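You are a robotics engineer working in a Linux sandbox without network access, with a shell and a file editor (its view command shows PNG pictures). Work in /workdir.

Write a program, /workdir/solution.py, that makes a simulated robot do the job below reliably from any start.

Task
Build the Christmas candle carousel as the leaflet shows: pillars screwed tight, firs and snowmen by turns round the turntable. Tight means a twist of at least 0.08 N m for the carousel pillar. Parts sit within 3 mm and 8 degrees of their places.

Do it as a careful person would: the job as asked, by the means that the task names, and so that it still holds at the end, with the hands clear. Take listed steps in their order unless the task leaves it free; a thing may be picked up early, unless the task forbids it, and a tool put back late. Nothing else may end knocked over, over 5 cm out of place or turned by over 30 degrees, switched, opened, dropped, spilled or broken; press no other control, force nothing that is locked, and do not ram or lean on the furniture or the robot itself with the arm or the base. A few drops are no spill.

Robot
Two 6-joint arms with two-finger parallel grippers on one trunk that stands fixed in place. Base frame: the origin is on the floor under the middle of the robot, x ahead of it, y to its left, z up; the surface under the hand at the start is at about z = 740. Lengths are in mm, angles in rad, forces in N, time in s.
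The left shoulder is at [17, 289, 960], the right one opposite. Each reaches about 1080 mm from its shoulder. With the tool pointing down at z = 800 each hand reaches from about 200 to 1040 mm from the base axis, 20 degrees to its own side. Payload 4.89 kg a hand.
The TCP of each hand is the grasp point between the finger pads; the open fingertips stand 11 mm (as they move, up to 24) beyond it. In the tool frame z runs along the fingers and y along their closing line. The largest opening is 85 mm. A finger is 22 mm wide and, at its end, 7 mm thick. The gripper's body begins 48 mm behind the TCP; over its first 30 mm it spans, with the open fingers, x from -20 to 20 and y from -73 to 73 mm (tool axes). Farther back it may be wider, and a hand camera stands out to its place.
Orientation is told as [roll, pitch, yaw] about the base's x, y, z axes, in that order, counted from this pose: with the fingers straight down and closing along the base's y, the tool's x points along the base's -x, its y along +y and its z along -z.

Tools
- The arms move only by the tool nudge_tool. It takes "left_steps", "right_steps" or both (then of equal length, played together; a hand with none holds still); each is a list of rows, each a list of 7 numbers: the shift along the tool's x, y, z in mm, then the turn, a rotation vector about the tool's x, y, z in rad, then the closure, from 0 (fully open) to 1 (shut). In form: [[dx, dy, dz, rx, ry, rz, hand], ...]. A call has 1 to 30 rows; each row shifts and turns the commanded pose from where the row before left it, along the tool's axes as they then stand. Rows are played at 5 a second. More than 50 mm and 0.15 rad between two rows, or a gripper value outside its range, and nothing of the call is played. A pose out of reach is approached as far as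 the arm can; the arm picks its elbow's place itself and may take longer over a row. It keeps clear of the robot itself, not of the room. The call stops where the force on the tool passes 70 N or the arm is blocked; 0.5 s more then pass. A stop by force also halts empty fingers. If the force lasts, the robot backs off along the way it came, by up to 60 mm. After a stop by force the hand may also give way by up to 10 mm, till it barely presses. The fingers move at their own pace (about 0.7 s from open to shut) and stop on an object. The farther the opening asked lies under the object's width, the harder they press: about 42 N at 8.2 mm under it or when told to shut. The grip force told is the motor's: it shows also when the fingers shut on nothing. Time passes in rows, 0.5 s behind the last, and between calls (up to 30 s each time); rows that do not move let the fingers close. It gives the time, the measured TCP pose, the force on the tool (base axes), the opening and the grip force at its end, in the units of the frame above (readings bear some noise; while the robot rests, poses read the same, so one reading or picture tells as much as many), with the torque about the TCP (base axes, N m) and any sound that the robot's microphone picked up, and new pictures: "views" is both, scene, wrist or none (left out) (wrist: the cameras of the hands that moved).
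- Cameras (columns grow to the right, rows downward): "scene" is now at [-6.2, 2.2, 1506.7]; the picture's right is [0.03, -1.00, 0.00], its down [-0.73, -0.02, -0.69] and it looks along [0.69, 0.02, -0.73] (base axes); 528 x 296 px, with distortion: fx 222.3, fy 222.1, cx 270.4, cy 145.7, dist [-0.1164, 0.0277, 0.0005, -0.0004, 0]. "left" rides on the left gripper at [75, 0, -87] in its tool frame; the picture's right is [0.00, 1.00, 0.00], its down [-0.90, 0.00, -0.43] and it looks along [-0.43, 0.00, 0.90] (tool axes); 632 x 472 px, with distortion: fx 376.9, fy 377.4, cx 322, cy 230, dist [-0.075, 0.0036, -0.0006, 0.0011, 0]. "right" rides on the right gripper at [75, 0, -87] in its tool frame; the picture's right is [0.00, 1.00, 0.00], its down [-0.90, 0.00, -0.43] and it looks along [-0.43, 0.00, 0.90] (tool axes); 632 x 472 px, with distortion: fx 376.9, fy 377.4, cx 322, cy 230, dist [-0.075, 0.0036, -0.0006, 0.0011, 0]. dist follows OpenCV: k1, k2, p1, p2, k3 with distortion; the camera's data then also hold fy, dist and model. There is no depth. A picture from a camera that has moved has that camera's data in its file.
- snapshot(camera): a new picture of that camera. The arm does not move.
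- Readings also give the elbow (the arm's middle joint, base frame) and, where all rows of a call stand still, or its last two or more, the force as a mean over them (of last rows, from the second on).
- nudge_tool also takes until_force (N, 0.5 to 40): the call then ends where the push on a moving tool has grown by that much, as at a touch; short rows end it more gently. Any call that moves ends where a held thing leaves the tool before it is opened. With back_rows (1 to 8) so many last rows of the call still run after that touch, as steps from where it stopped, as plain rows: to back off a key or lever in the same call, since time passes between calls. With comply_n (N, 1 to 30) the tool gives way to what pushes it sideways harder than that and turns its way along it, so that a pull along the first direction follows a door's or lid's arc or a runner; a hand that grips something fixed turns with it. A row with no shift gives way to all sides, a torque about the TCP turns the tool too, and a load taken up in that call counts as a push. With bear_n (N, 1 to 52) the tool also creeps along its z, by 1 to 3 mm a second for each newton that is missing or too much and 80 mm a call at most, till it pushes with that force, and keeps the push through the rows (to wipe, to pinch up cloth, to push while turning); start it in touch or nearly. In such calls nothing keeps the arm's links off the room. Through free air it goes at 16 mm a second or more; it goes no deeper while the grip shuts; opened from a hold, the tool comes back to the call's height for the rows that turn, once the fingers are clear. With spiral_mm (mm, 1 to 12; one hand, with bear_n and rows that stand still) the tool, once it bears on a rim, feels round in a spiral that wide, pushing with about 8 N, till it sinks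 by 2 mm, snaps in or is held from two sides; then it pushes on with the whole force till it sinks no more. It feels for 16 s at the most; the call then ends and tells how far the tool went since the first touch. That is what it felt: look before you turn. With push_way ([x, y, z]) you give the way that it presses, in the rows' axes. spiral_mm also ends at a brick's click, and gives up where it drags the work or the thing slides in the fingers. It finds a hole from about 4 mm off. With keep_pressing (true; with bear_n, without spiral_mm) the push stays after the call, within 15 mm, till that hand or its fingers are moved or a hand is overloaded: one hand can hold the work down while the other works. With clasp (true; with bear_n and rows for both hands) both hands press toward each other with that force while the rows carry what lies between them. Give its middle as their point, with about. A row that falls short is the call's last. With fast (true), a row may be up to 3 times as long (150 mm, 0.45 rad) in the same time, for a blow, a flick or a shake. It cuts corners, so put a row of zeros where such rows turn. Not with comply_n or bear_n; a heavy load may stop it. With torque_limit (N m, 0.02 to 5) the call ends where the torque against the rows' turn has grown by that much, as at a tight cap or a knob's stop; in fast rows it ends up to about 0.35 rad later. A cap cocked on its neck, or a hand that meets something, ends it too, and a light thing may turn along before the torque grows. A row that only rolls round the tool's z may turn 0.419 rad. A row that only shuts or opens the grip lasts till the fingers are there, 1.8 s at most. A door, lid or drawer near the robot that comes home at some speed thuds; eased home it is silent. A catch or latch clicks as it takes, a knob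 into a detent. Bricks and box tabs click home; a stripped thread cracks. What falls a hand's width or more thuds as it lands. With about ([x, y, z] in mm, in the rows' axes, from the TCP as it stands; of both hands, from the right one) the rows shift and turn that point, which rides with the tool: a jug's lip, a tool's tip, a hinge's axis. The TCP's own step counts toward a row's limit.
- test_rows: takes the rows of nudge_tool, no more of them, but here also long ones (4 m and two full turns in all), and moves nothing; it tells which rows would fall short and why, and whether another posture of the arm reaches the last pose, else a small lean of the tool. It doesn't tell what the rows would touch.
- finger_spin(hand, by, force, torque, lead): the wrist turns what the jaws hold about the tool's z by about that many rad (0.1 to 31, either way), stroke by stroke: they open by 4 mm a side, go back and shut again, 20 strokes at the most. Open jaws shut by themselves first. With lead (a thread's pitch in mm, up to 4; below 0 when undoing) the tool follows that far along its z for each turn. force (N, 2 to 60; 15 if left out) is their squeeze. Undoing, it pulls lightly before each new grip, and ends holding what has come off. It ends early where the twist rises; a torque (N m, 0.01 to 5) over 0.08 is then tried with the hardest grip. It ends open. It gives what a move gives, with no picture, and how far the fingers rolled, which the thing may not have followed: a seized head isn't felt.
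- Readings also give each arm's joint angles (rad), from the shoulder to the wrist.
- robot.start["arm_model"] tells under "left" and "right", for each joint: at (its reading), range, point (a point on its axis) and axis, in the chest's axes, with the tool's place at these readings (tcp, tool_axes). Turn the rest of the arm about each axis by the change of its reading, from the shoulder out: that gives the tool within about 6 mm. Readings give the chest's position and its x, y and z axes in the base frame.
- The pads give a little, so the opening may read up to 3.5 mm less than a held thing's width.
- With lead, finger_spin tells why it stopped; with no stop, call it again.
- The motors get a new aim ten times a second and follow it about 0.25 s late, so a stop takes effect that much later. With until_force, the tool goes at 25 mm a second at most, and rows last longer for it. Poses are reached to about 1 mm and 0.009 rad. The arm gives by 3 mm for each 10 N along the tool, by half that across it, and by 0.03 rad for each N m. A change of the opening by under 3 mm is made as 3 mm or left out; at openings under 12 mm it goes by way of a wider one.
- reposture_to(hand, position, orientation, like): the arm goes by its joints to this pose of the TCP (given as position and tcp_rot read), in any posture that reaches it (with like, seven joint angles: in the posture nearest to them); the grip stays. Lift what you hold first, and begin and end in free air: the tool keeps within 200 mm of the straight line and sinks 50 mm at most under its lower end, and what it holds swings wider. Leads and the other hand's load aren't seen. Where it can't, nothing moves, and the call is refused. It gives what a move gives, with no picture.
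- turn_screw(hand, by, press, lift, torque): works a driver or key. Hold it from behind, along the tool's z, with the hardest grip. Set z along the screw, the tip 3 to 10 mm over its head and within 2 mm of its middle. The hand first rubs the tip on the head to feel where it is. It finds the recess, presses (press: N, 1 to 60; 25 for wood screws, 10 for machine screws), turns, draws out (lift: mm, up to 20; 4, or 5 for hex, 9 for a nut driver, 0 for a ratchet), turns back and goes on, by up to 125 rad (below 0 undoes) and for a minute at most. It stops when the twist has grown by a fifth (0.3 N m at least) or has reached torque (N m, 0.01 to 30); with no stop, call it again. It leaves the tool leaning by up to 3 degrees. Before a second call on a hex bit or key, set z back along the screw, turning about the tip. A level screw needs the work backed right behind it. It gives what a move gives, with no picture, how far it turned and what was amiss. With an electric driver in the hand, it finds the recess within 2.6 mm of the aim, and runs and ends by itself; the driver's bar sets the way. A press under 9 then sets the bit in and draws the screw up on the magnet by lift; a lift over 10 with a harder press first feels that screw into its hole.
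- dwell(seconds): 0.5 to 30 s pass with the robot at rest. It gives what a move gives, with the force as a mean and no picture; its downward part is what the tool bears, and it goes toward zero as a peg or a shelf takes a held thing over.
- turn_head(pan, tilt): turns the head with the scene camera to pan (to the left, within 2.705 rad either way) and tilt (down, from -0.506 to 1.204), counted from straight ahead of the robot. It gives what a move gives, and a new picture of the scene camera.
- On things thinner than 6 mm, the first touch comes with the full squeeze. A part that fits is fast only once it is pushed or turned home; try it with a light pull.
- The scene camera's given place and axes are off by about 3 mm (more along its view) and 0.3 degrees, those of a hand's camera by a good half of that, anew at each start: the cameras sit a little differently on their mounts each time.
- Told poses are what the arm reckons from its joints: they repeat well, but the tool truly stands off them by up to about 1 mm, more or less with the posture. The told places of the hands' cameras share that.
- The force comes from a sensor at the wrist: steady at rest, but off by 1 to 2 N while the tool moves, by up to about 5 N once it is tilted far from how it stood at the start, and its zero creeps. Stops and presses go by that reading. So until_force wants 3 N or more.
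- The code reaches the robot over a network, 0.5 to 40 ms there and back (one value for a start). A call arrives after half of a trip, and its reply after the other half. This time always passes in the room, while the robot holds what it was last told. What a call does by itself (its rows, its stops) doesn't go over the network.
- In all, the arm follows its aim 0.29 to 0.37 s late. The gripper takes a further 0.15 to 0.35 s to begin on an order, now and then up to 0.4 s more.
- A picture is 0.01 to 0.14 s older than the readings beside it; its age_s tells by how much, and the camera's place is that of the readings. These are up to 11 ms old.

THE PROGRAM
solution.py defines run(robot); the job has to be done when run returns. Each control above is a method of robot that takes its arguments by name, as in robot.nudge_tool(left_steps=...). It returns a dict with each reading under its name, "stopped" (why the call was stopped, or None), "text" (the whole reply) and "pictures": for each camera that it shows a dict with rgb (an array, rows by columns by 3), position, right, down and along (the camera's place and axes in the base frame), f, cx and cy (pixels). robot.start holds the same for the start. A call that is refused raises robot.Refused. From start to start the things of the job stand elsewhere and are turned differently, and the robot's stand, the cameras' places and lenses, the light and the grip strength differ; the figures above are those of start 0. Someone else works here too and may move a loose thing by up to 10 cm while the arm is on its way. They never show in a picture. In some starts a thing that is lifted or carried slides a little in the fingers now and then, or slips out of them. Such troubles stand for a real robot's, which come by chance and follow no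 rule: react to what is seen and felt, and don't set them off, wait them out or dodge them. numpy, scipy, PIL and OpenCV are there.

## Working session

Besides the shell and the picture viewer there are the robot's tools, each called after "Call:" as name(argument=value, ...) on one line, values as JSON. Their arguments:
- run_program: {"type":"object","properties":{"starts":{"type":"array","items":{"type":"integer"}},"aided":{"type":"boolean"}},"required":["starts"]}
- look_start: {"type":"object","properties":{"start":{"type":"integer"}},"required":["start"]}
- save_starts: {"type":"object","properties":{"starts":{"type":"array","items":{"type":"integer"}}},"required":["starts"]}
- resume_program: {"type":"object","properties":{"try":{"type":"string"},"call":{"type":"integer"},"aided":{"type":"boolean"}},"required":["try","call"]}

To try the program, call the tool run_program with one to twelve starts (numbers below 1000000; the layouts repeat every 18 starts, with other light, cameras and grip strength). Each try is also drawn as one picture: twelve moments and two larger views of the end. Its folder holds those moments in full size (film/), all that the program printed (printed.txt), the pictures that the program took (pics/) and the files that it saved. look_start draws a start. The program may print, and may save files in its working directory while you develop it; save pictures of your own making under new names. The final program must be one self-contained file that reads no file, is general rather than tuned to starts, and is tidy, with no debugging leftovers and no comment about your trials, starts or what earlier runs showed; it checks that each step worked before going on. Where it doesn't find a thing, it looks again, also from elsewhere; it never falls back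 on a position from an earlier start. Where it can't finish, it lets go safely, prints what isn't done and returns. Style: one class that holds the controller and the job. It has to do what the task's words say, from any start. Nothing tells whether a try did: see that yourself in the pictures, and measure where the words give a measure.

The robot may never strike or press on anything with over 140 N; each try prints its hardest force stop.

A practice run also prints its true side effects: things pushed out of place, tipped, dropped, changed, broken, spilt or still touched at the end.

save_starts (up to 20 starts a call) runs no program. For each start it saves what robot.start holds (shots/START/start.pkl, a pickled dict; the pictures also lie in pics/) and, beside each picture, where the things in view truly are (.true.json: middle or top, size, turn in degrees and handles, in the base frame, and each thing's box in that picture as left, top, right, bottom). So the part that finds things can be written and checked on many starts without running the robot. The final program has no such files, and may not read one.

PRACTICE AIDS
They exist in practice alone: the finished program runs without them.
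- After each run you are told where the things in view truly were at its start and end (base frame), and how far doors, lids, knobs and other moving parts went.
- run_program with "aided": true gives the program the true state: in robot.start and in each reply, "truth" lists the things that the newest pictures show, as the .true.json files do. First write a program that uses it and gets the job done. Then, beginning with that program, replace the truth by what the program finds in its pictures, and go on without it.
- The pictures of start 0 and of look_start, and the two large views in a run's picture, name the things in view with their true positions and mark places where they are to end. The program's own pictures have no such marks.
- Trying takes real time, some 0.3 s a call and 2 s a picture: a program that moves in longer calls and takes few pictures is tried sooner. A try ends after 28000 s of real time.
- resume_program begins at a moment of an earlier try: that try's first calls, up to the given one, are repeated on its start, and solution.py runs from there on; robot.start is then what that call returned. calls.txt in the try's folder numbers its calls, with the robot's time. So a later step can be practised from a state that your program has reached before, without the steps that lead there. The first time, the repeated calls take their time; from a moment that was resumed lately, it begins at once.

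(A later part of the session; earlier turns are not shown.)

Call:
run_program(starts=[44,45,46,47,48,49,50,51,52,53,56,57], aided=true)

```text
start 44: the program ran to its end; ended at 1579 s after 746 calls; force stops 0; side effects: none; picture: runs/017_start44/film.png
truly, at the start (base frame, mm): carousel base middle [881.0, -52.0, 755.0], turned 162.0 degrees; finial middle [698.0, 90.0, 754.0], turned 60.0 degrees; finial middle [593.0, 48.0, 754.0], turned -117.0 degrees; carousel turntable middle [926.0, -241.0, 835.0], turned -87.0 degrees; wooden fir middle [681.0, -151.0, 768.0], turned 92.0 degrees; wooden snowman middle [599.0, -110.0, 767.0], turned 12.0 degrees; wooden fir middle [718.0, -284.0, 768.0], turned -71.0 degrees; wooden snowman middle [931.0, -379.0, 767.0], turned -27.0 degrees; carousel bridge middle [654.0, -57.0, 746.0], turned -1.0 degrees; fan wheel middle [658.0, 228.0, 760.0], turned 90.0 degrees; short candle middle [593.0, -264.0, 771.0], turned -39.0 degrees; short candle middle [659.0, -218.0, 775.0], turned 67.0 degrees; short candle middle [651.0, -298.0, 775.0], turned -96.0 degrees; short candle middle [606.0, -391.0, 771.0], turned 24.0 degrees; carousel pillar middle [792.0, 138.0, 814.0], turned -54.0 degrees; carousel pillar middle [957.0, 181.0, 814.0], turned -84.0 degrees
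truly, at the end (base frame, mm): carousel base middle [891.0, -57.0, 755.0], turned 154.0 degrees; finial middle [832.0, -28.0, 910.0], turned -125.0 degrees; carousel turntable middle [892.0, -57.0, 856.0], turned -115.0 degrees; wooden fir middle [906.0, -28.0, 794.0], turned -53.0 degrees; wooden snowman middle [863.0, -43.0, 793.0], turned -138.0 degrees; wooden fir middle [879.0, -86.0, 794.0], turned -10.0 degrees; wooden snowman middle [921.0, -71.0, 793.0], turned 110.0 degrees; carousel bridge middle [892.0, -57.0, 889.0], turned -26.0 degrees; fan wheel middle [892.0, -57.0, 951.0], turned 67.0 degrees; short candle middle [868.0, 11.0, 789.0], turned -84.0 degrees; short candle middle [1016.0, -30.0, 748.0], turned 24.0 degrees; short candle middle [915.0, -126.0, 789.0], turned -95.0 degrees; short candle middle [823.0, -80.0, 789.0], turned 70.0 degrees; carousel pillar middle [832.0, -28.0, 833.0], turned -71.0 degrees; carousel pillar middle [951.0, -86.0, 833.0], turned -113.0 degrees; card holder middle [653.0, -278.0, 749.0], turned -96.0 degrees
Setback: the snowman slipped out
Setback: the candle is not in its place
Setback: no grip picks up the fallen candle
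Setback: no grip picks up the fallen candle
Setback: no grip picks up the fallen candle
Setback: no grip picks up the fallen candle
Setback: no grip picks up the fallen candle
Setback: no grip picks up the fallen candle
Setback: no grip picks up the fallen candle
Not done: candle

start 45: the program ran to its end; ended at 1055 s after 511 calls; force stops 0; side effects: none; picture: runs/017_start45/film.png
truly, at the start (base frame, mm): carousel base middle [740.0, 14.0, 755.0], turned -93.0 degrees; finial middle [936.0, 141.0, 754.0], turned -159.0 degrees; finial middle [916.0, -10.0, 754.0], turned -81.0 degrees; carousel turntable middle [895.0, -190.0, 835.0], turned 52.0 degrees; wooden fir middle [869.0, -50.0, 768.0], turned 88.0 degrees; wooden snowman middle [674.0, -207.0, 767.0], turned -131.0 degrees; wooden fir middle [763.0, -230.0, 768.0], turned -96.0 degrees; wooden snowman middle [688.0, -298.0, 767.0], turned 120.0 degrees; carousel bridge middle [587.0, 51.0, 746.0], turned 89.0 degrees; fan wheel middle [623.0, 360.0, 760.0], turned -78.0 degrees; short candle middle [648.0, -140.0, 771.0], turned -146.0 degrees; short candle middle [702.0, -138.0, 771.0], turned -59.0 degrees; short candle middle [545.0, -198.0, 771.0], turned -70.0 degrees; short candle middle [784.0, -151.0, 771.0], turned 6.0 degrees; carousel pillar middle [814.0, 153.0, 814.0], turned -95.0 degrees; carousel pillar middle [747.0, 207.0, 814.0], turned -97.0 degrees
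truly, at the end (base frame, mm): carousel base middle [739.0, 11.0, 755.0], turned -97.0 degrees; finial middle [730.0, -54.0, 910.0], turned 96.0 degrees; finial middle [747.0, 76.0, 910.0], turned -20.0 degrees; carousel turntable middle [739.0, 11.0, 856.0], turned 172.0 degrees; wooden fir middle [771.0, 6.0, 794.0], turned -41.0 degrees; wooden snowman middle [734.0, -21.0, 793.0], turned -27.0 degrees; wooden fir middle [707.0, 15.0, 794.0], turned -74.0 degrees; wooden snowman middle [743.0, 42.0, 793.0], turned 51.0 degrees; carousel bridge middle [739.0, 11.0, 889.0], turned 82.0 degrees; fan wheel middle [739.0, 11.0, 951.0], turned -108.0 degrees; short candle middle [695.0, 68.0, 789.0], turned -177.0 degrees; short candle middle [782.0, -46.0, 789.0], turned 69.0 degrees; short candle middle [682.0, -33.0, 789.0], turned 70.0 degrees; short candle middle [796.0, 55.0, 789.0], turned -122.0 degrees; carousel pillar middle [747.0, 76.0, 833.0], turned -105.0 degrees; carousel pillar middle [730.0, -55.0, 833.0], turned -112.0 degrees
Setback: the turntable slipped out
Setback: the candle slipped out
The carousel is built.

start 46: the program ran to its end; ended at 1077 s after 531 calls; force stops 0; side effects: none; picture: runs/017_start46/film.png
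truly, at the start (base frame, mm): carousel base middle [784.0, 34.0, 755.0], turned -2.0 degrees; finial middle [732.0, 225.0, 754.0], turned 135.0 degrees; finial middle [738.0, 275.0, 754.0], turned 6.0 degrees; carousel turntable middle [819.0, -237.0, 835.0], turned -40.0 degrees; wooden fir middle [651.0, -70.0, 768.0], turned -85.0 degrees; wooden snowman middle [719.0, -248.0, 767.0], turned 39.0 degrees; wooden fir middle [718.0, -149.0, 768.0], turned -84.0 degrees; wooden snowman middle [555.0, -335.0, 767.0], turned 122.0 degrees; carousel bridge middle [560.0, 133.0, 746.0], turned 36.0 degrees; fan wheel middle [557.0, 343.0, 760.0], turned 163.0 degrees; short candle middle [482.0, -58.0, 771.0], turned -165.0 degrees; short candle middle [586.0, -63.0, 771.0], turned -9.0 degrees; short candle middle [654.0, -217.0, 771.0], turned -119.0 degrees; short candle middle [481.0, -219.0, 771.0], turned 86.0 degrees; carousel pillar middle [790.0, 180.0, 814.0], turned -118.0 degrees; carousel pillar middle [801.0, 271.0, 814.0], turned -111.0 degrees
truly, at the end (base frame, mm): carousel base middle [772.0, 44.0, 755.0], turned 3.0 degrees; finial middle [838.0, 47.0, 910.0], turned 96.0 degrees; finial middle [706.0, 41.0, 910.0], turned -87.0 degrees; carousel turntable middle [772.0, 44.0, 856.0], turned 3.0 degrees; wooden fir middle [770.0, 76.0, 794.0], turned 161.0 degrees; wooden snowman middle [805.0, 45.0, 793.0], turned -143.0 degrees; wooden fir middle [773.0, 12.0, 794.0], turned -11.0 degrees; wooden snowman middle [740.0, 43.0, 793.0], turned 129.0 degrees; carousel bridge middle [772.0, 43.0, 889.0], turned 3.0 degrees; fan wheel middle [772.0, 44.0, 951.0], turned 136.0 degrees; short candle middle [719.0, 92.0, 789.0], turned 172.0 degrees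; short candle middle [820.0, 97.0, 789.0], turned -44.0 degrees; short candle middle [826.0, -5.0, 789.0], turned -1.0 degrees; short candle middle [724.0, -10.0, 789.0], turned 146.0 degrees; carousel pillar middle [838.0, 47.0, 833.0], turned -114.0 degrees; carousel pillar middle [706.0, 40.0, 833.0], turned -126.0 degrees
Setback: the finial slipped out
The carousel is built.

start 47: the program ran to its end; ended at 1071 s after 525 calls; force stops 0; side effects: none; picture: runs/017_start47/film.png
truly, at the start (base frame, mm): carousel base middle [813.0, -48.0, 755.0], turned 167.0 degrees; finial middle [900.0, 170.0, 754.0], turned -20.0 degrees; finial middle [917.0, 126.0, 754.0], turned 92.0 degrees; carousel turntable middle [863.0, -255.0, 835.0], turned 129.0 degrees; wooden fir middle [666.0, -240.0, 768.0], turned 86.0 degrees; wooden snowman middle [739.0, -297.0, 767.0], turned 33.0 degrees; wooden fir middle [756.0, -350.0, 768.0], turned -83.0 degrees; wooden snowman middle [669.0, -118.0, 767.0], turned -17.0 degrees; carousel bridge middle [578.0, -14.0, 746.0], turned 60.0 degrees; fan wheel middle [672.0, 228.0, 760.0], turned -151.0 degrees; short candle middle [615.0, -157.0, 771.0], turned 134.0 degrees; short candle middle [538.0, -251.0, 771.0], turned -99.0 degrees; short candle middle [653.0, -304.0, 771.0], turned -152.0 degrees; short candle middle [722.0, -436.0, 771.0], turned -121.0 degrees; carousel pillar middle [801.0, 91.0, 814.0], turned -87.0 degrees; carousel pillar middle [858.0, 106.0, 814.0], turned -71.0 degrees
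truly, at the end (base frame, mm): carousel base middle [805.0, -46.0, 755.0], turned 163.0 degrees; finial middle [742.0, -27.0, 910.0], turned -23.0 degrees; finial middle [868.0, -66.0, 910.0], turned 107.0 degrees; carousel turntable middle [805.0, -46.0, 856.0], turned 74.0 degrees; wooden fir middle [814.0, -15.0, 794.0], turned 5.0 degrees; wooden snowman middle [774.0, -37.0, 793.0], turned 20.0 degrees; wooden fir middle [796.0, -77.0, 794.0], turned -8.0 degrees; wooden snowman middle [836.0, -55.0, 793.0], turned 127.0 degrees; carousel bridge middle [805.0, -46.0, 889.0], turned -17.0 degrees; fan wheel middle [805.0, -46.0, 951.0], turned -166.0 degrees; short candle middle [869.0, -12.0, 789.0], turned 95.0 degrees; short candle middle [771.0, 17.0, 789.0], turned -137.0 degrees; short candle middle [839.0, -110.0, 789.0], turned -70.0 degrees; short candle middle [741.0, -81.0, 789.0], turned -61.0 degrees; carousel pillar middle [742.0, -27.0, 833.0], turned -155.0 degrees; carousel pillar middle [869.0, -66.0, 833.0], turned -88.0 degrees
Setback: the pillar slipped out
Setback: the candle slipped out
The carousel is built.

start 48: the program ran to its end; ended at 1004 s after 516 calls; force stops 0; side effects: none; picture: runs/017_start48/film.png
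truly, at the start (base frame, mm): carousel base middle [768.0, -32.0, 755.0], turned 96.0 degrees; finial middle [574.0, 67.0, 754.0], turned 55.0 degrees; finial middle [512.0, 97.0, 754.0], turned -166.0 degrees; carousel turntable middle [781.0, -241.0, 835.0], turned 138.0 degrees; wooden fir middle [624.0, -176.0, 768.0], turned -140.0 degrees; wooden snowman middle [667.0, -434.0, 767.0], turned -110.0 degrees; wooden fir middle [660.0, -322.0, 768.0], turned 168.0 degrees; wooden snowman middle [653.0, -275.0, 767.0], turned -47.0 degrees; carousel bridge middle [589.0, -55.0, 746.0], turned -123.0 degrees; fan wheel middle [657.0, 208.0, 760.0], turned -162.0 degrees; short candle middle [576.0, -168.0, 771.0], turned 89.0 degrees; short candle middle [557.0, -283.0, 775.0], turned -96.0 degrees; short candle middle [499.0, -202.0, 771.0], turned 161.0 degrees; short candle middle [524.0, -429.0, 771.0], turned -158.0 degrees; carousel pillar middle [810.0, 104.0, 814.0], turned -114.0 degrees; carousel pillar middle [866.0, 178.0, 814.0], turned -111.0 degrees
truly, at the end (base frame, mm): carousel base middle [769.0, -38.0, 755.0], turned 90.0 degrees; finial middle [769.0, -104.0, 910.0], turned 120.0 degrees; finial middle [769.0, 27.0, 910.0], turned -114.0 degrees; carousel turntable middle [769.0, -39.0, 856.0], turned 90.0 degrees; wooden fir middle [802.0, -39.0, 794.0], turned 50.0 degrees; wooden snowman middle [769.0, -7.0, 793.0], turned -173.0 degrees; wooden fir middle [737.0, -39.0, 794.0], turned 171.0 degrees; wooden snowman middle [769.0, -71.0, 793.0], turned -104.0 degrees; carousel bridge middle [770.0, -39.0, 889.0], turned -90.0 degrees; fan wheel middle [769.0, -39.0, 951.0], turned 175.0 degrees; short candle middle [820.0, -90.0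, 789.0], turned 54.0 degrees; short candle middle [718.0, -89.0, 789.0], turned -129.0 degrees; short candle middle [820.0, 12.0, 789.0], turned 172.0 degrees; short candle middle [718.0, 13.0, 789.0], turned -170.0 degrees; carousel pillar middle [769.0, -104.0, 833.0], turned -145.0 degrees; carousel pillar middle [769.0, 28.0, 833.0], turned -130.0 degrees
Setback: the pillar slipped out
Setback: the snowman slipped out
Setback: the bridge slipped out
The carousel is built.

start 49: the program ran to its end; ended at 1433 s after 696 calls; force stops 0; side effects: none; picture: runs/017_start49/film.png
truly, at the start (base frame, mm): carousel base middle [822.0, 53.0, 755.0], turned -5.0 degrees; finial middle [528.0, -16.0, 754.0], turned -15.0 degrees; finial middle [676.0, -38.0, 754.0], turned 48.0 degrees; carousel turntable middle [846.0, -209.0, 835.0], turned 77.0 degrees; wooden fir middle [597.0, -67.0, 768.0], turned -61.0 degrees; wooden snowman middle [786.0, -78.0, 767.0], turned 92.0 degrees; wooden fir middle [650.0, -243.0, 768.0], turned 180.0 degrees; wooden snowman middle [541.0, -281.0, 767.0], turned 163.0 degrees; carousel bridge middle [617.0, 86.0, 746.0], turned -132.0 degrees; fan wheel middle [641.0, 382.0, 760.0], turned 175.0 degrees; short candle middle [671.0, -165.0, 771.0], turned 87.0 degrees; short candle middle [734.0, -117.0, 771.0], turned 172.0 degrees; short candle middle [542.0, -195.0, 771.0], turned -150.0 degrees; short candle middle [684.0, -335.0, 771.0], turned 85.0 degrees; carousel pillar middle [758.0, 240.0, 814.0], turned -61.0 degrees; carousel pillar middle [875.0, 187.0, 814.0], turned -109.0 degrees
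truly, at the end (base frame, mm): carousel base middle [827.0, 55.0, 755.0], turned -11.0 degrees; finial middle [762.0, 67.0, 910.0], turned 7.0 degrees; finial middle [892.0, 42.0, 910.0], turned 64.0 degrees; carousel turntable middle [827.0, 55.0, 856.0], turned 79.0 degrees; wooden fir middle [833.0, 87.0, 794.0], turned 137.0 degrees; wooden snowman middle [858.0, 49.0, 793.0], turned -117.0 degrees; wooden fir middle [821.0, 23.0, 794.0], turned -115.0 degrees; wooden snowman middle [795.0, 60.0, 793.0], turned 149.0 degrees; carousel bridge middle [826.0, 54.0, 889.0], turned 169.0 degrees; fan wheel middle [826.0, 55.0, 951.0], turned 151.0 degrees; short candle middle [867.0, -5.0, 789.0], turned 162.0 degrees; short candle middle [886.0, 95.0, 789.0], turned -119.0 degrees; short candle middle [786.0, 115.0, 789.0], turned -179.0 degrees; short candle middle [767.0, 14.0, 789.0], turned 145.0 degrees; carousel pillar middle [762.0, 67.0, 833.0], turned -100.0 degrees; carousel pillar middle [892.0, 42.0, 833.0], turned -121.0 degrees
Setback: the pillar slipped out
Setback: the pillar slipped out
Setback: the fir slipped out
Setback: the bridge slipped out
Setback: the bridge does not go into its place
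The carousel is built.

start 50: the program ran to its end; ended at 955 s after 477 calls; force stops 0; side effects: none; picture: runs/017_start50/film.png
truly, at the start (base frame, mm): carousel base middle [771.0, -65.0, 755.0], turned -162.0 degrees; finial middle [540.0, 65.0, 754.0], turned 172.0 degrees; finial middle [788.0, 256.0, 754.0], turned -157.0 degrees; carousel turntable middle [851.0, -279.0, 835.0], turned -18.0 degrees; wooden fir middle [677.0, -218.0, 768.0], turned -53.0 degrees; wooden snowman middle [616.0, -423.0, 767.0], turned -96.0 degrees; wooden fir middle [757.0, -348.0, 768.0], turned -120.0 degrees; wooden snowman middle [768.0, -469.0, 767.0], turned 36.0 degrees; carousel bridge middle [606.0, 10.0, 746.0], turned -77.0 degrees; fan wheel middle [660.0, 221.0, 760.0], turned -109.0 degrees; short candle middle [622.0, -130.0, 771.0], turned 128.0 degrees; short candle middle [533.0, -233.0, 771.0], turned -59.0 degrees; short candle middle [555.0, -288.0, 771.0], turned -63.0 degrees; short candle middle [749.0, -257.0, 771.0], turned -61.0 degrees; carousel pillar middle [909.0, 99.0, 814.0], turned -86.0 degrees; carousel pillar middle [829.0, 85.0, 814.0], turned -93.0 degrees
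truly, at the end (base frame, mm): carousel base middle [768.0, -66.0, 755.0], turned -165.0 degrees; finial middle [704.0, -83.0, 910.0], turned 149.0 degrees; finial middle [832.0, -49.0, 910.0], turned -142.0 degrees; carousel turntable middle [768.0, -66.0, 856.0], turned 15.0 degrees; wooden fir middle [759.0, -35.0, 794.0], turned -136.0 degrees; wooden snowman middle [799.0, -58.0, 793.0], turned 110.0 degrees; wooden fir middle [776.0, -97.0, 794.0], turned 4.0 degrees; wooden snowman middle [737.0, -75.0, 793.0], turned 60.0 degrees; carousel bridge middle [768.0, -66.0, 889.0], turned -165.0 degrees; fan wheel middle [768.0, -66.0, 951.0], turned -132.0 degrees; short candle middle [804.0, -4.0, 789.0], turned 83.0 degrees; short candle middle [732.0, -128.0, 789.0], turned 16.0 degrees; short candle middle [706.0, -30.0, 789.0], turned 13.0 degrees; short candle middle [830.0, -102.0, 789.0], turned 52.0 degrees; carousel pillar middle [704.0, -83.0, 833.0], turned -107.0 degrees; carousel pillar middle [832.0, -50.0, 833.0], turned -102.0 degrees
Setback: the candle slipped out
The carousel is built.

start 51: the program ran to its end; ended at 1248 s after 615 calls; force stops 0; side effects: none; picture: runs/017_start51/film.png
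truly, at the start (base frame, mm): carousel base middle [828.0, -22.0, 755.0], turned 180.0 degrees; finial middle [634.0, 21.0, 754.0], turned -47.0 degrees; finial middle [943.0, 271.0, 754.0], turned -25.0 degrees; carousel turntable middle [867.0, -249.0, 835.0], turned -6.0 degrees; wooden fir middle [819.0, -156.0, 768.0], turned -122.0 degrees; wooden snowman middle [792.0, -432.0, 767.0], turned 174.0 degrees; wooden fir middle [763.0, -185.0, 768.0], turned -145.0 degrees; wooden snowman middle [770.0, -379.0, 767.0], turned -30.0 degrees; carousel bridge middle [747.0, 141.0, 746.0], turned 0.0 degrees; fan wheel middle [677.0, 271.0, 760.0], turned 19.0 degrees; short candle middle [749.0, -140.0, 771.0], turned 113.0 degrees; short candle middle [645.0, -210.0, 775.0], turned -90.0 degrees; short candle middle [635.0, -352.0, 771.0], turned 34.0 degrees; short candle middle [697.0, -335.0, 771.0], turned -128.0 degrees; carousel pillar middle [922.0, 148.0, 814.0], turned -121.0 degrees; carousel pillar middle [863.0, 262.0, 814.0], turned -91.0 degrees
truly, at the end (base frame, mm): carousel base middle [830.0, -16.0, 755.0], turned 173.0 degrees; finial middle [895.0, -24.0, 910.0], turned -85.0 degrees; finial middle [764.0, -8.0, 910.0], turned -33.0 degrees; carousel turntable middle [830.0, -16.0, 856.0], turned -8.0 degrees; wooden fir middle [834.0, 16.0, 794.0], turned 126.0 degrees; wooden snowman middle [798.0, -12.0, 793.0], turned 179.0 degrees; wooden fir middle [825.0, -48.0, 794.0], turned -118.0 degrees; wooden snowman middle [862.0, -20.0, 793.0], turned 142.0 degrees; carousel bridge middle [830.0, -17.0, 889.0], turned -7.0 degrees; fan wheel middle [830.0, -16.0, 951.0], turned -4.0 degrees; short candle middle [786.0, 41.0, 789.0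], turned -47.0 degrees; short candle middle [887.0, 28.0, 789.0], turned -116.0 degrees; short candle middle [773.0, -61.0, 789.0], turned 99.0 degrees; short candle middle [874.0, -73.0, 789.0], turned -34.0 degrees; carousel pillar middle [895.0, -24.0, 833.0], turned -142.0 degrees; carousel pillar middle [764.0, -8.0, 833.0], turned -112.0 degrees
Setback: the candle slipped out
Setback: the candle slipped out
Setback: the bridge did not stay in its place
The carousel is built.

start 52: the program ran to its end; ended at 1054 s after 439 calls; force stops 0; side effects: none; picture: runs/017_start52/film.png
truly, at the start (base frame, mm): carousel base middle [824.0, -50.0, 755.0], turned 174.0 degrees; finial middle [934.0, 140.0, 754.0], turned 104.0 degrees; finial middle [600.0, 21.0, 754.0], turned 30.0 degrees; carousel turntable middle [794.0, -233.0, 835.0], turned -42.0 degrees; wooden fir middle [584.0, -111.0, 768.0], turned -64.0 degrees; wooden snowman middle [743.0, -390.0, 767.0], turned -122.0 degrees; wooden fir middle [755.0, -342.0, 768.0], turned 103.0 degrees; wooden snowman middle [707.0, -338.0, 767.0], turned -119.0 degrees; carousel bridge middle [656.0, -93.0, 746.0], turned 88.0 degrees; fan wheel middle [714.0, 207.0, 760.0], turned -96.0 degrees; short candle middle [563.0, -201.0, 771.0], turned -147.0 degrees; short candle middle [595.0, -158.0, 771.0], turned 173.0 degrees; short candle middle [562.0, -278.0, 771.0], turned -9.0 degrees; short candle middle [637.0, -392.0, 771.0], turned -68.0 degrees; carousel pillar middle [876.0, 91.0, 814.0], turned -108.0 degrees; carousel pillar middle [839.0, 198.0, 814.0], turned -96.0 degrees
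truly, at the end (base frame, mm): carousel base middle [824.0, -50.0, 755.0], turned 174.0 degrees; finial middle [600.0, 21.0, 754.0], turned 30.0 degrees; carousel turntable middle [794.0, -233.0, 835.0], turned -42.0 degrees; wooden fir middle [584.0, -111.0, 768.0], turned -64.0 degrees; wooden snowman middle [743.0, -390.0, 767.0], turned -122.0 degrees; wooden fir middle [755.0, -342.0, 768.0], turned 103.0 degrees; wooden snowman middle [707.0, -338.0, 767.0], turned -119.0 degrees; carousel bridge middle [656.0, -93.0, 746.0], turned 88.0 degrees; fan wheel middle [714.0, 207.0, 760.0], turned -96.0 degrees; short candle middle [563.0, -201.0, 771.0], turned -147.0 degrees; short candle middle [595.0, -158.0, 771.0], turned 173.0 degrees; short candle middle [562.0, -278.0, 771.0], turned -9.0 degrees; short candle middle [637.0, -392.0, 771.0], turned -68.0 degrees; carousel pillar middle [930.0, 81.0, 752.0], turned -24.0 degrees; carousel pillar middle [890.0, -57.0, 833.0], turned -132.0 degrees; card holder middle [595.0, -280.0, 749.0], turned -90.0 degrees
Setback: the pillar slipped out
Setback: the pillar slipped out
Setback: no grip picks up the fallen pillar
Setback: no grip picks up the fallen pillar
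Setback: no grip picks up the fallen pillar
Setback: no grip picks up the fallen pillar
Setback: no grip picks up the fallen pillar
Setback: no grip picks up the fallen pillar
Setback: no grip picks up the fallen pillar
Setback: no grip picks up the fallen pillar
Not done: pillar, turntable, snowman, fir, snowman, fir, candle, candle, candle, candle, bridge, finial, finial, fan

start 53: the program ran to its end; ended at 1720 s after 723 calls; force stops 0; side effects: none; picture: runs/017_start53/film.png
truly, at the start (base frame, mm): carousel base middle [870.0, 59.0, 755.0], turned -97.0 degrees; finial middle [728.0, 125.0, 754.0], turned -36.0 degrees; carousel turntable middle [915.0, -140.0, 835.0], turned -90.0 degrees; wooden fir middle [814.0, -98.0, 768.0], turned 126.0 degrees; wooden snowman middle [797.0, -224.0, 767.0], turned -118.0 degrees; wooden fir middle [890.0, -234.0, 768.0], turned 149.0 degrees; wooden snowman middle [1025.0, -122.0, 767.0], turned 79.0 degrees; carousel bridge middle [648.0, 55.0, 746.0], turned -80.0 degrees; fan wheel middle [749.0, 348.0, 760.0], turned 63.0 degrees; short candle middle [751.0, -70.0, 771.0], turned 51.0 degrees; short candle middle [664.0, -77.0, 771.0], turned 161.0 degrees; short candle middle [794.0, -268.0, 771.0], turned 108.0 degrees; short candle middle [746.0, -237.0, 771.0], turned 19.0 degrees; carousel pillar middle [835.0, 198.0, 814.0], turned -110.0 degrees; carousel pillar middle [962.0, 209.0, 814.0], turned -97.0 degrees; card holder middle [695.0, -180.0, 749.0], turned -90.0 degrees
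truly, at the end (base frame, mm): carousel base middle [867.0, 58.0, 755.0], turned -96.0 degrees; finial middle [1024.0, -43.0, 754.0], turned -127.0 degrees; finial middle [728.0, 125.0, 754.0], turned -36.0 degrees; carousel turntable middle [867.0, 58.0, 856.0], turned 174.0 degrees; wooden fir middle [899.0, 55.0, 794.0], turned -69.0 degrees; wooden snowman middle [870.0, 90.0, 793.0], turned 48.0 degrees; wooden fir middle [835.0, 61.0, 794.0], turned 148.0 degrees; wooden snowman middle [863.0, 26.0, 793.0], turned 174.0 degrees; carousel bridge middle [648.0, 55.0, 746.0], turned -80.0 degrees; fan wheel middle [749.0, 348.0, 760.0], turned 63.0 degrees; short candle middle [922.0, 104.0, 789.0], turned 89.0 degrees; short candle middle [664.0, -77.0, 771.0], turned 161.0 degrees; short candle middle [794.0, -268.0, 771.0], turned 108.0 degrees; short candle middle [746.0, -237.0, 771.0], turned 19.0 degrees; carousel pillar middle [873.0, 124.0, 833.0], turned -108.0 degrees; carousel pillar middle [860.0, -8.0, 833.0], turned 91.0 degrees
Setback: the pillar slipped out
Setback: the snowman slipped out
Setback: the candle slipped out
Setback: no grip leads the candle to its place
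Setback: no grip leads the candle to its place
Setback: no grip leads the candle to its place
Setback: no grip leads the candle to its place
Setback: no grip leads the candle to its place
Setback: no grip leads the candle to its place
Setback: no grip leads the candle to its place
Setback: no grip leads the candle to its place
Not done: candle, candle, candle, bridge, finial, finial, fan

start 56: the program ran to its end; ended at 1201 s after 569 calls; force stops 0; side effects: none; picture: runs/017_start56/film.png
truly, at the start (base frame, mm): carousel base middle [781.0, 58.0, 755.0], turned -3.0 degrees; finial middle [595.0, -12.0, 754.0], turned -86.0 degrees; finial middle [588.0, 99.0, 754.0], turned -78.0 degrees; carousel turntable middle [753.0, -132.0, 835.0], turned 65.0 degrees; wooden fir middle [636.0, -29.0, 768.0], turned -8.0 degrees; wooden snowman middle [745.0, -231.0, 767.0], turned 26.0 degrees; wooden fir middle [642.0, -274.0, 768.0], turned -156.0 degrees; wooden snowman middle [650.0, -111.0, 767.0], turned 33.0 degrees; carousel bridge middle [517.0, 49.0, 746.0], turned -85.0 degrees; fan wheel middle [620.0, 294.0, 760.0], turned 75.0 degrees; short candle middle [511.0, -92.0, 775.0], turned -94.0 degrees; short candle middle [649.0, -166.0, 771.0], turned 89.0 degrees; short candle middle [650.0, -201.0, 771.0], turned 9.0 degrees; short candle middle [567.0, -263.0, 771.0], turned -154.0 degrees; carousel pillar middle [846.0, 220.0, 814.0], turned -123.0 degrees; carousel pillar middle [765.0, 282.0, 814.0], turned -127.0 degrees
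truly, at the end (base frame, mm): carousel base middle [780.0, 55.0, 755.0], turned -7.0 degrees; finial middle [846.0, 46.0, 910.0], turned -64.0 degrees; finial middle [715.0, 63.0, 910.0], turned -65.0 degrees; carousel turntable middle [780.0, 55.0, 856.0], turned 82.0 degrees; wooden fir middle [785.0, 87.0, 794.0], turned -128.0 degrees; wooden snowman middle [749.0, 59.0, 793.0], turned 2.0 degrees; wooden fir middle [776.0, 24.0, 794.0], turned -74.0 degrees; wooden snowman middle [812.0, 50.0, 793.0], turned -133.0 degrees; carousel bridge middle [780.0, 55.0, 889.0], turned 173.0 degrees; fan wheel middle [780.0, 55.0, 951.0], turned 61.0 degrees; short candle middle [737.0, 112.0, 789.0], turned -124.0 degrees; short candle middle [838.0, 99.0, 789.0], turned 51.0 degrees; short candle middle [824.0, -3.0, 789.0], turned 92.0 degrees; short candle middle [723.0, 11.0, 789.0], turned -101.0 degrees; carousel pillar middle [846.0, 46.0, 833.0], turned -144.0 degrees; carousel pillar middle [715.0, 63.0, 833.0], turned -144.0 degrees
Setback: the pillar slipped out
Setback: the bridge does not go into its place
Setback: the bridge does not go into its place
The carousel is built.

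start 57: the program ran to its end; ended at 990 s after 493 calls; force stops 0; side effects: none; picture: runs/017_start57/film.png
truly, at the start (base frame, mm): carousel base middle [689.0, 115.0, 755.0], turned 7.0 degrees; finial middle [627.0, -112.0, 754.0], turned 165.0 degrees; finial middle [858.0, 247.0, 754.0], turned 145.0 degrees; carousel turntable middle [768.0, -133.0, 835.0], turned -171.0 degrees; wooden fir middle [838.0, 71.0, 768.0], turned -119.0 degrees; wooden snowman middle [804.0, -51.0, 767.0], turned 78.0 degrees; wooden fir middle [659.0, -246.0, 768.0], turned 38.0 degrees; wooden snowman middle [509.0, 51.0, 767.0], turned -163.0 degrees; carousel bridge middle [492.0, -117.0, 746.0], turned 88.0 degrees; fan wheel middle [652.0, 332.0, 760.0], turned -98.0 degrees; short candle middle [608.0, -19.0, 771.0], turned 177.0 degrees; short candle middle [601.0, -60.0, 771.0], turned -121.0 degrees; short candle middle [676.0, -82.0, 771.0], turned 109.0 degrees; short candle middle [619.0, -292.0, 771.0], turned -109.0 degrees; carousel pillar middle [859.0, 178.0, 814.0], turned -84.0 degrees; carousel pillar middle [796.0, 275.0, 814.0], turned -114.0 degrees
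truly, at the end (base frame, mm): carousel base middle [683.0, 104.0, 755.0], turned 3.0 degrees; finial middle [617.0, 101.0, 910.0], turned -165.0 degrees; finial middle [749.0, 108.0, 910.0], turned 145.0 degrees; carousel turntable middle [683.0, 105.0, 856.0], turned -178.0 degrees; wooden fir middle [682.0, 137.0, 794.0], turned 97.0 degrees; wooden snowman middle [715.0, 106.0, 793.0], turned -119.0 degrees; wooden fir middle [684.0, 73.0, 794.0], turned 113.0 degrees; wooden snowman middle [651.0, 103.0, 793.0], turned 151.0 degrees; carousel bridge middle [683.0, 104.0, 889.0], turned 3.0 degrees; fan wheel middle [683.0, 105.0, 951.0], turned -116.0 degrees; short candle middle [731.0, 158.0, 789.0], turned -116.0 degrees; short candle middle [634.0, 52.0, 789.0], turned -76.0 degrees; short candle middle [736.0, 56.0, 789.0], turned -146.0 degrees; short candle middle [630.0, 153.0, 789.0], turned -158.0 degrees; carousel pillar middle [749.0, 107.0, 833.0], turned -95.0 degrees; carousel pillar middle [617.0, 101.0, 833.0], turned -130.0 degrees
Setback: the candle slipped out
The carousel is built.
```

```bash
cd /workdir; ls runs | tail -13
for s in 44 45 46 47 48 49 50 51 52 53 56 57; do echo "== $s"; grep -E "INJECT|identify|SETBACK|FAILED|left the|in_place" runs/017_start$s/log.txt | sed -E "s/np.float64//g; s/ +/ /g; s/'//g; s/, /,/g" | cut -c1-175 | head -11; done
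```

```text
016_start43
017_start44
017_start45
017_start46
017_start47
017_start48
017_start49
017_start50
017_start51
017_start52
017_start53
017_start56
017_start57
== 44
 233 472.9 INJECT snowman [597.5,-108.6,797.2]
 236 476.7 SETBACK the snowman slipped out
 267 532.4 identify snowman [587.5,-90.0,767.8] True mid [583.8,-78.9,756.3] lean 74.88 bearing 108.8 sup 0.79 true d[0.9,0.6,-0.1] z736.0 tilt75 yaw14.0
 401 794.2 in_place candle True {out: 0.39,no: 148} true d[-1.1,10.3,13.2] z771.0 tilt0 yaw37.0
 526 1062.8 in_place fan True {out: 0.49,no: 96} true d[1.0,0.2,0.0] z931.0 tilt0 yaw67.0
 533 1074.5 in_place candle False {out: 0.11,no: 104} true d[57.0,4.5,-40.7] z738.0 tilt90 yaw24.0
 533 1074.5 in_place candle True {out: 0.45,no: 88} true d[0.2,0.2,0.3] z758.0 tilt0 yaw-84.0
 558 1117.4 in_place candle True {out: 0.49,no: 93} true d[0.1,0.0,0.2] z758.0 tilt0 yaw-84.0
 564 1129.0 identify candle [1010.5,-24.6,753.3] True mid [1014.4,-32.8,751.6] lean 90.0 bearing -64.55 sup 0.67 true d[1.8,2.5,-3.6] z738.0 tilt90 yaw24.0
 564 1129.0 SETBACK no grip picks up the fallen candle
 588 1187.9 in_place candle True {out: 0.47,no: 91} true d[0.2,-0.0,0.2] z758.0 tilt0 yaw-84.0
== 45
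 151 322.1 INJECT turntable [740.3,10.0,938.2]
 154 326.3 SETBACK the turntable slipped out
 186 391.2 identify turntable [990.0,391.5,762.9] False mid [984.1,418.1,756.2] lean 90.0 bearing 96.17 sup 0.19 true d[-245.0,-408.1,99.8] z761.0 tilt0 yaw68.0
 192 405.1 identify turntable [739.8,11.5,834.4] True mid [739.5,9.6,855.7] lean 0.0 bearing 0.0 sup 0.86 true d[-0.5,1.4,-0.7] z761.0 tilt0 yaw68.0
 359 729.6 INJECT candle [663.9,-53.9,869.2]
 362 733.6 SETBACK the candle slipped out
 394 794.3 identify finial [612.5,-97.5,754.4] False mid [616.9,-96.7,747.1] lean 92.77 bearing -140.38 sup 0.42 true d[299.1,86.7,6.9] z740.0 tilt0 yaw-81.0
 400 810.3 identify candle [627.5,-85.3,748.0] True mid [626.7,-86.4,748.9] lean 90.0 bearing -136.1 sup 0.98 true d[1.0,1.1,-0.9] z738.0 tilt90 yaw-46.0
 407 829.4 identify finial [932.9,139.1,756.7] True mid [936.8,139.1,754.4] lean 0.0 bearing 0.0 sup 0.96 true d[-0.8,1.9,-0.4] z740.0 tilt0 yaw-159.0
 509 1046.0 in_place candle True {out: 0.48,no: 91} true d[-0.6,2.1,0.2] z758.0 tilt0 yaw-122.0
== 46
 438 883.0 INJECT finial [737.5,274.5,863.3]
 441 887.0 SETBACK the finial slipped out
 473 946.1 identify finial [772.5,195.0,754.4] True mid [771.8,196.2,751.0] lean 90.0 bearing 112.66 sup 0.93 true d[1.2,0.8,-1.0] z740.0 tilt90 yaw23.0
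 522 1056.7 in_place fan True {out: 0.48,no: 92} true d[0.2,1.4,0.0] z931.0 tilt0 yaw136.0
 529 1068.6 in_place finial True {out: 0.08,no: 3} true d[0.5,0.7,0.6] z895.0 tilt0 yaw96.0
== 47
 128 288.6 INJECT pillar [801.8,90.0,818.7]
 131 292.6 SETBACK the pillar slipped out
 162 351.3 identify pillar [800.0,87.5,814.9] True mid [801.5,89.1,814.9] lean 0.0 bearing 0.0 sup 0.91 true d[-0.5,0.9,-0.5] z740.0 tilt0 yaw-105.0
 353 720.4 INJECT candle [879.8,-15.5,824.0]
 356 724.5 SETBACK the candle slipped out
 387 781.2 identify candle [880.5,-16.6,788.5] True mid [880.2,-16.1,790.7] lean 2.33 bearing -163.19 sup 0.73 true d[-1.2,1.1,-1.3] z758.0 tilt0 yaw95.0
 515 1044.6 in_place fan True {out: 0.46,no: 91} true d[-1.0,1.3,0.0] z931.0 tilt0 yaw-166.0
== 48
 42 95.1 INJECT pillar [773.5,-97.5,815.2]
 45 98.9 SETBACK the pillar slipped out
 69 145.0 identify pillar [773.1,-97.9,833.7] True mid [774.4,-97.8,836.9] lean 0.0 bearing 0.0 sup 0.93 true d[0.6,-0.2,0.5] z762.0 tilt0 yaw-141.0
 197 402.7 INJECT snowman [727.1,-58.2,816.5]
 200 406.5 SETBACK the snowman slipped out
 231 462.2 identify snowman [602.5,-75.0,767.8] True mid [602.0,-74.1,767.8] lean 0.0 bearing 0.0 sup 0.88 true d[1.0,0.1,0.0] z740.0 tilt0 yaw-64.0
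 403 780.7 INJECT bridge [617.6,-51.5,995.6]
 406 784.5 SETBACK the bridge slipped out
 437 841.0 identify bridge [627.5,-42.5,746.0] True mid [627.8,-42.7,746.0] lean 0.0 bearing 54.73 sup 0.99 true d[0.2,-0.3,0.0] z740.0 tilt0 yaw-125.0
 514 996.3 in_place candle True {out: 0.44,no: 84} true d[0.0,-1.0,0.2] z758.0 tilt0 yaw54.0
== 49
 130 284.3 INJECT pillar [759.1,239.6,813.7]
 133 288.3 SETBACK the pillar slipped out
 164 347.0 identify pillar [757.5,242.5,814.9] True mid [758.9,239.5,814.9] lean 0.0 bearing 0.0 sup 0.93 true d[-0.9,0.5,-0.5] z740.0 tilt0 yaw-76.0
 174 366.7 INJECT pillar [759.4,165.4,814.4]
 177 370.7 SETBACK the pillar slipped out
 208 428.8 identify pillar [755.0,165.0,814.9] True mid [759.2,165.3,814.9] lean 0.0 bearing 0.0 sup 0.9 true d[-1.2,-0.3,-0.5] z740.0 tilt0 yaw-100.0
 329 663.9 INJECT fir [820.9,23.4,816.6]
 332 667.9 SETBACK the fir slipped out
 364 730.5 identify fir [822.7,25.5,786.3] True mid [821.7,23.9,794.3] lean 0.0 bearing 0.0 sup 0.7 true d[-0.7,0.1,-0.4] z766.0 tilt0 yaw-43.0
 526 1060.5 !! [heard: thud,stopped in row 8 (left hand): the held thing left the tool; the commanded pose is now the measured one] bridge from [619.8,87.7,740.0] at [599.4,65
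 526 1063.2 SETBACK the bridge slipped out
== 50
 333 666.4 INJECT candle [645.0,-133.4,944.5]
 336 670.0 SETBACK the candle slipped out
 367 727.1 identify candle [616.0,-161.4,748.0] True mid [616.1,-161.5,748.7] lean 90.0 bearing -134.32 sup 0.96 true d[0.6,0.2,-0.7] z739.0 tilt90 yaw-45.0
 475 946.6 in_place finial True {out: 0.0,no: 0} true d[0.7,-0.0,0.7] z895.0 tilt0 yaw-142.0
== 51
 315 624.9 INJECT candle [882.0,30.3,881.6]
 318 628.7 SETBACK the candle slipped out
 350 688.5 identify candle [889.6,27.2,793.7] True mid [886.6,27.3,795.6] lean 7.96 bearing -33.5 sup 0.78 true d[0.4,-0.3,-2.3] z761.0 tilt9 yaw68.0
 371 726.8 INJECT candle [696.1,38.4,815.0]
 374 730.7 SETBACK the candle slipped out
 404 786.3 identify candle [669.6,9.2,748.0] True mid [669.8,9.1,749.3] lean 90.0 bearing -130.82 sup 0.96 true d[-0.0,-1.4,-1.3] z738.0 tilt90 yaw139.0
 475 948.8 identify candle [613.0,-39.3,749.3] True mid [612.3,-38.8,749.0] lean 90.0 bearing 180.0 sup 0.96 true d[0.3,-1.2,-1.0] z737.0 tilt90 yaw90.0
 525 1066.6 in_place bridge False {out: 0.23,no: 352} true d[-0.3,-2.1,-0.4] z883.0 tilt0 yaw-7.0
 525 1066.6 SETBACK the bridge did not stay in its place
 551 1110.8 in_place bridge False {out: 0.29,no: 670} true d[-0.2,-2.4,-0.5] z883.0 tilt0 yaw-7.0
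 557 1127.8 identify bridge [832.8,-10.1,882.5] True mid [830.5,-15.3,889.8] lean 0.0 bearing 172.85 sup 0.82 true d[-0.5,-1.7,-0.8] z883.0 tilt0 yaw-7.0
== 52
 42 97.5 INJECT pillar [884.2,3.6,838.1]
 45 101.4 SETBACK the pillar slipped out
 70 151.6 identify finial [937.5,275.0,754.4] True mid [937.3,274.0,754.4] lean 0.0 bearing 0.0 sup 0.97 true d[0.7,-2.0,-0.4] z740.0 tilt0 yaw-165.0
 76 168.5 identify pillar [914.9,56.4,757.2] True mid [930.1,82.3,752.2] lean 90.0 bearing 65.64 sup 0.89 true d[0.0,-1.0,-0.2] z735.0 tilt90 yaw-24.0
 85 188.2 INJECT pillar [877.7,2.7,838.8]
 88 192.3 SETBACK the pillar slipped out
 112 239.5 identify pillar [876.7,2.3,843.2] True mid [877.1,2.2,845.9] lean 0.0 bearing 0.0 sup 0.83 true d[-0.1,-0.2,-0.5] z771.0 tilt0 yaw-133.0
 118 255.9 identify pillar [997.5,-126.8,817.6] False mid [1018.1,-129.3,799.7] lean 132.48 bearing 28.04 sup 0.17 true d[-140.8,131.4,45.0] z771.0 tilt0 yaw-133.0
 125 274.1 identify pillar [928.6,81.4,754.1] True mid [930.0,82.2,752.4] lean 90.0 bearing 65.62 sup 0.88 true d[0.1,-0.8,-0.4] z735.0 tilt90 yaw-24.0
 226 501.6 SETBACK no grip picks up the fallen pillar
 257 577.5 identify pillar [930.2,81.6,751.1] True mid [930.3,82.1,752.5] lean 90.0 bearing 65.58 sup 0.86 true d[-0.1,-0.8,-0.5] z735.0 tilt90 yaw-24.0
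== 53
 108 219.9 INJECT pillar [962.2,208.8,795.5]
 111 223.8 SETBACK the pillar slipped out
 143 291.7 identify pillar [700.5,-178.3,752.2] False mid [709.2,-178.2,752.7] lean 90.0 bearing -89.83 sup 0.29 true d[168.8,302.8,80.3] z758.0 tilt0 yaw-110.0
 149 303.3 identify pillar [1102.7,-116.5,788.1] False mid [1099.0,-128.8,797.8] lean 41.13 bearing -163.4 sup 0.19 true d[-189.2,269.7,-30.5] z735.0 tilt79 yaw-16.0
 156 323.2 identify pillar [911.5,140.7,763.3] True mid [910.8,141.3,767.0] lean 78.65 bearing -113.51 sup 0.82 true d[-1.0,-0.6,0.1] z735.0 tilt79 yaw-16.0
 175 377.7 identify pillar [895.2,259.5,766.8] True mid [897.7,261.9,752.6] lean 90.0 bearing 123.89 sup 0.89 true d[-0.9,0.4,-0.6] z735.0 tilt90 yaw-146.0
 375 805.4 INJECT snowman [800.8,-205.5,997.0]
 378 809.2 SETBACK the snowman slipped out
 412 882.5 identify snowman [840.3,-179.7,749.7] True mid [839.0,-180.4,751.4] lean 90.0 bearing 32.26 sup 0.87 true d[-1.4,-0.2,-0.4] z736.0 tilt90 yaw-58.0
 432 931.6 identify snowman [731.8,-10.4,751.0] True mid [733.7,-12.7,751.3] lean 90.0 bearing -179.7 sup 0.9 true d[-1.4,-0.3,-0.3] z736.0 tilt90 yaw90.0
 498 1076.0 INJECT candle [752.3,-69.4,832.5]
== 56
 43 98.5 INJECT pillar [845.4,54.2,816.8]
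 46 102.2 SETBACK the pillar slipped out
 70 147.8 identify pillar [929.3,-81.0,809.7] False mid [943.5,-78.9,804.4] lean 25.8 bearing -166.07 sup 0.22 true d[-96.7,133.8,33.0] z762.0 tilt0 yaw-139.0
 77 164.7 identify pillar [845.1,52.7,835.7] True mid [845.1,52.8,837.3] lean 0.0 bearing 0.0 sup 0.93 true d[1.9,2.2,0.1] z762.0 tilt0 yaw-139.0
 401 834.6 SETBACK the bridge does not go into its place
 461 992.0 SETBACK the bridge does not go into its place
 560 1180.8 in_place fan True {out: 0.41,no: 92} true d[1.2,1.9,-0.0] z931.0 tilt0 yaw61.0
 567 1192.5 in_place finial True {out: 0.0,no: 0} true d[1.4,2.1,0.6] z895.0 tilt0 yaw-64.0
== 57
 282 544.9 INJECT candle [726.6,53.3,869.4]
 285 549.0 SETBACK the candle slipped out
 317 612.9 identify candle [690.8,30.2,765.2] True mid [690.1,29.7,766.4] lean 90.0 bearing -148.16 sup 0.86 true d[1.6,0.1,-0.4] z756.0 tilt90 yaw-57.0
 484 970.3 in_place fan True {out: 0.46,no: 90} true d[1.0,0.7,0.0] z931.0 tilt0 yaw-116.0
 491 982.1 in_place finial True {out: 0.21,no: 4} true d[1.7,0.3,0.7] z895.0 tilt0 yaw145.0
```

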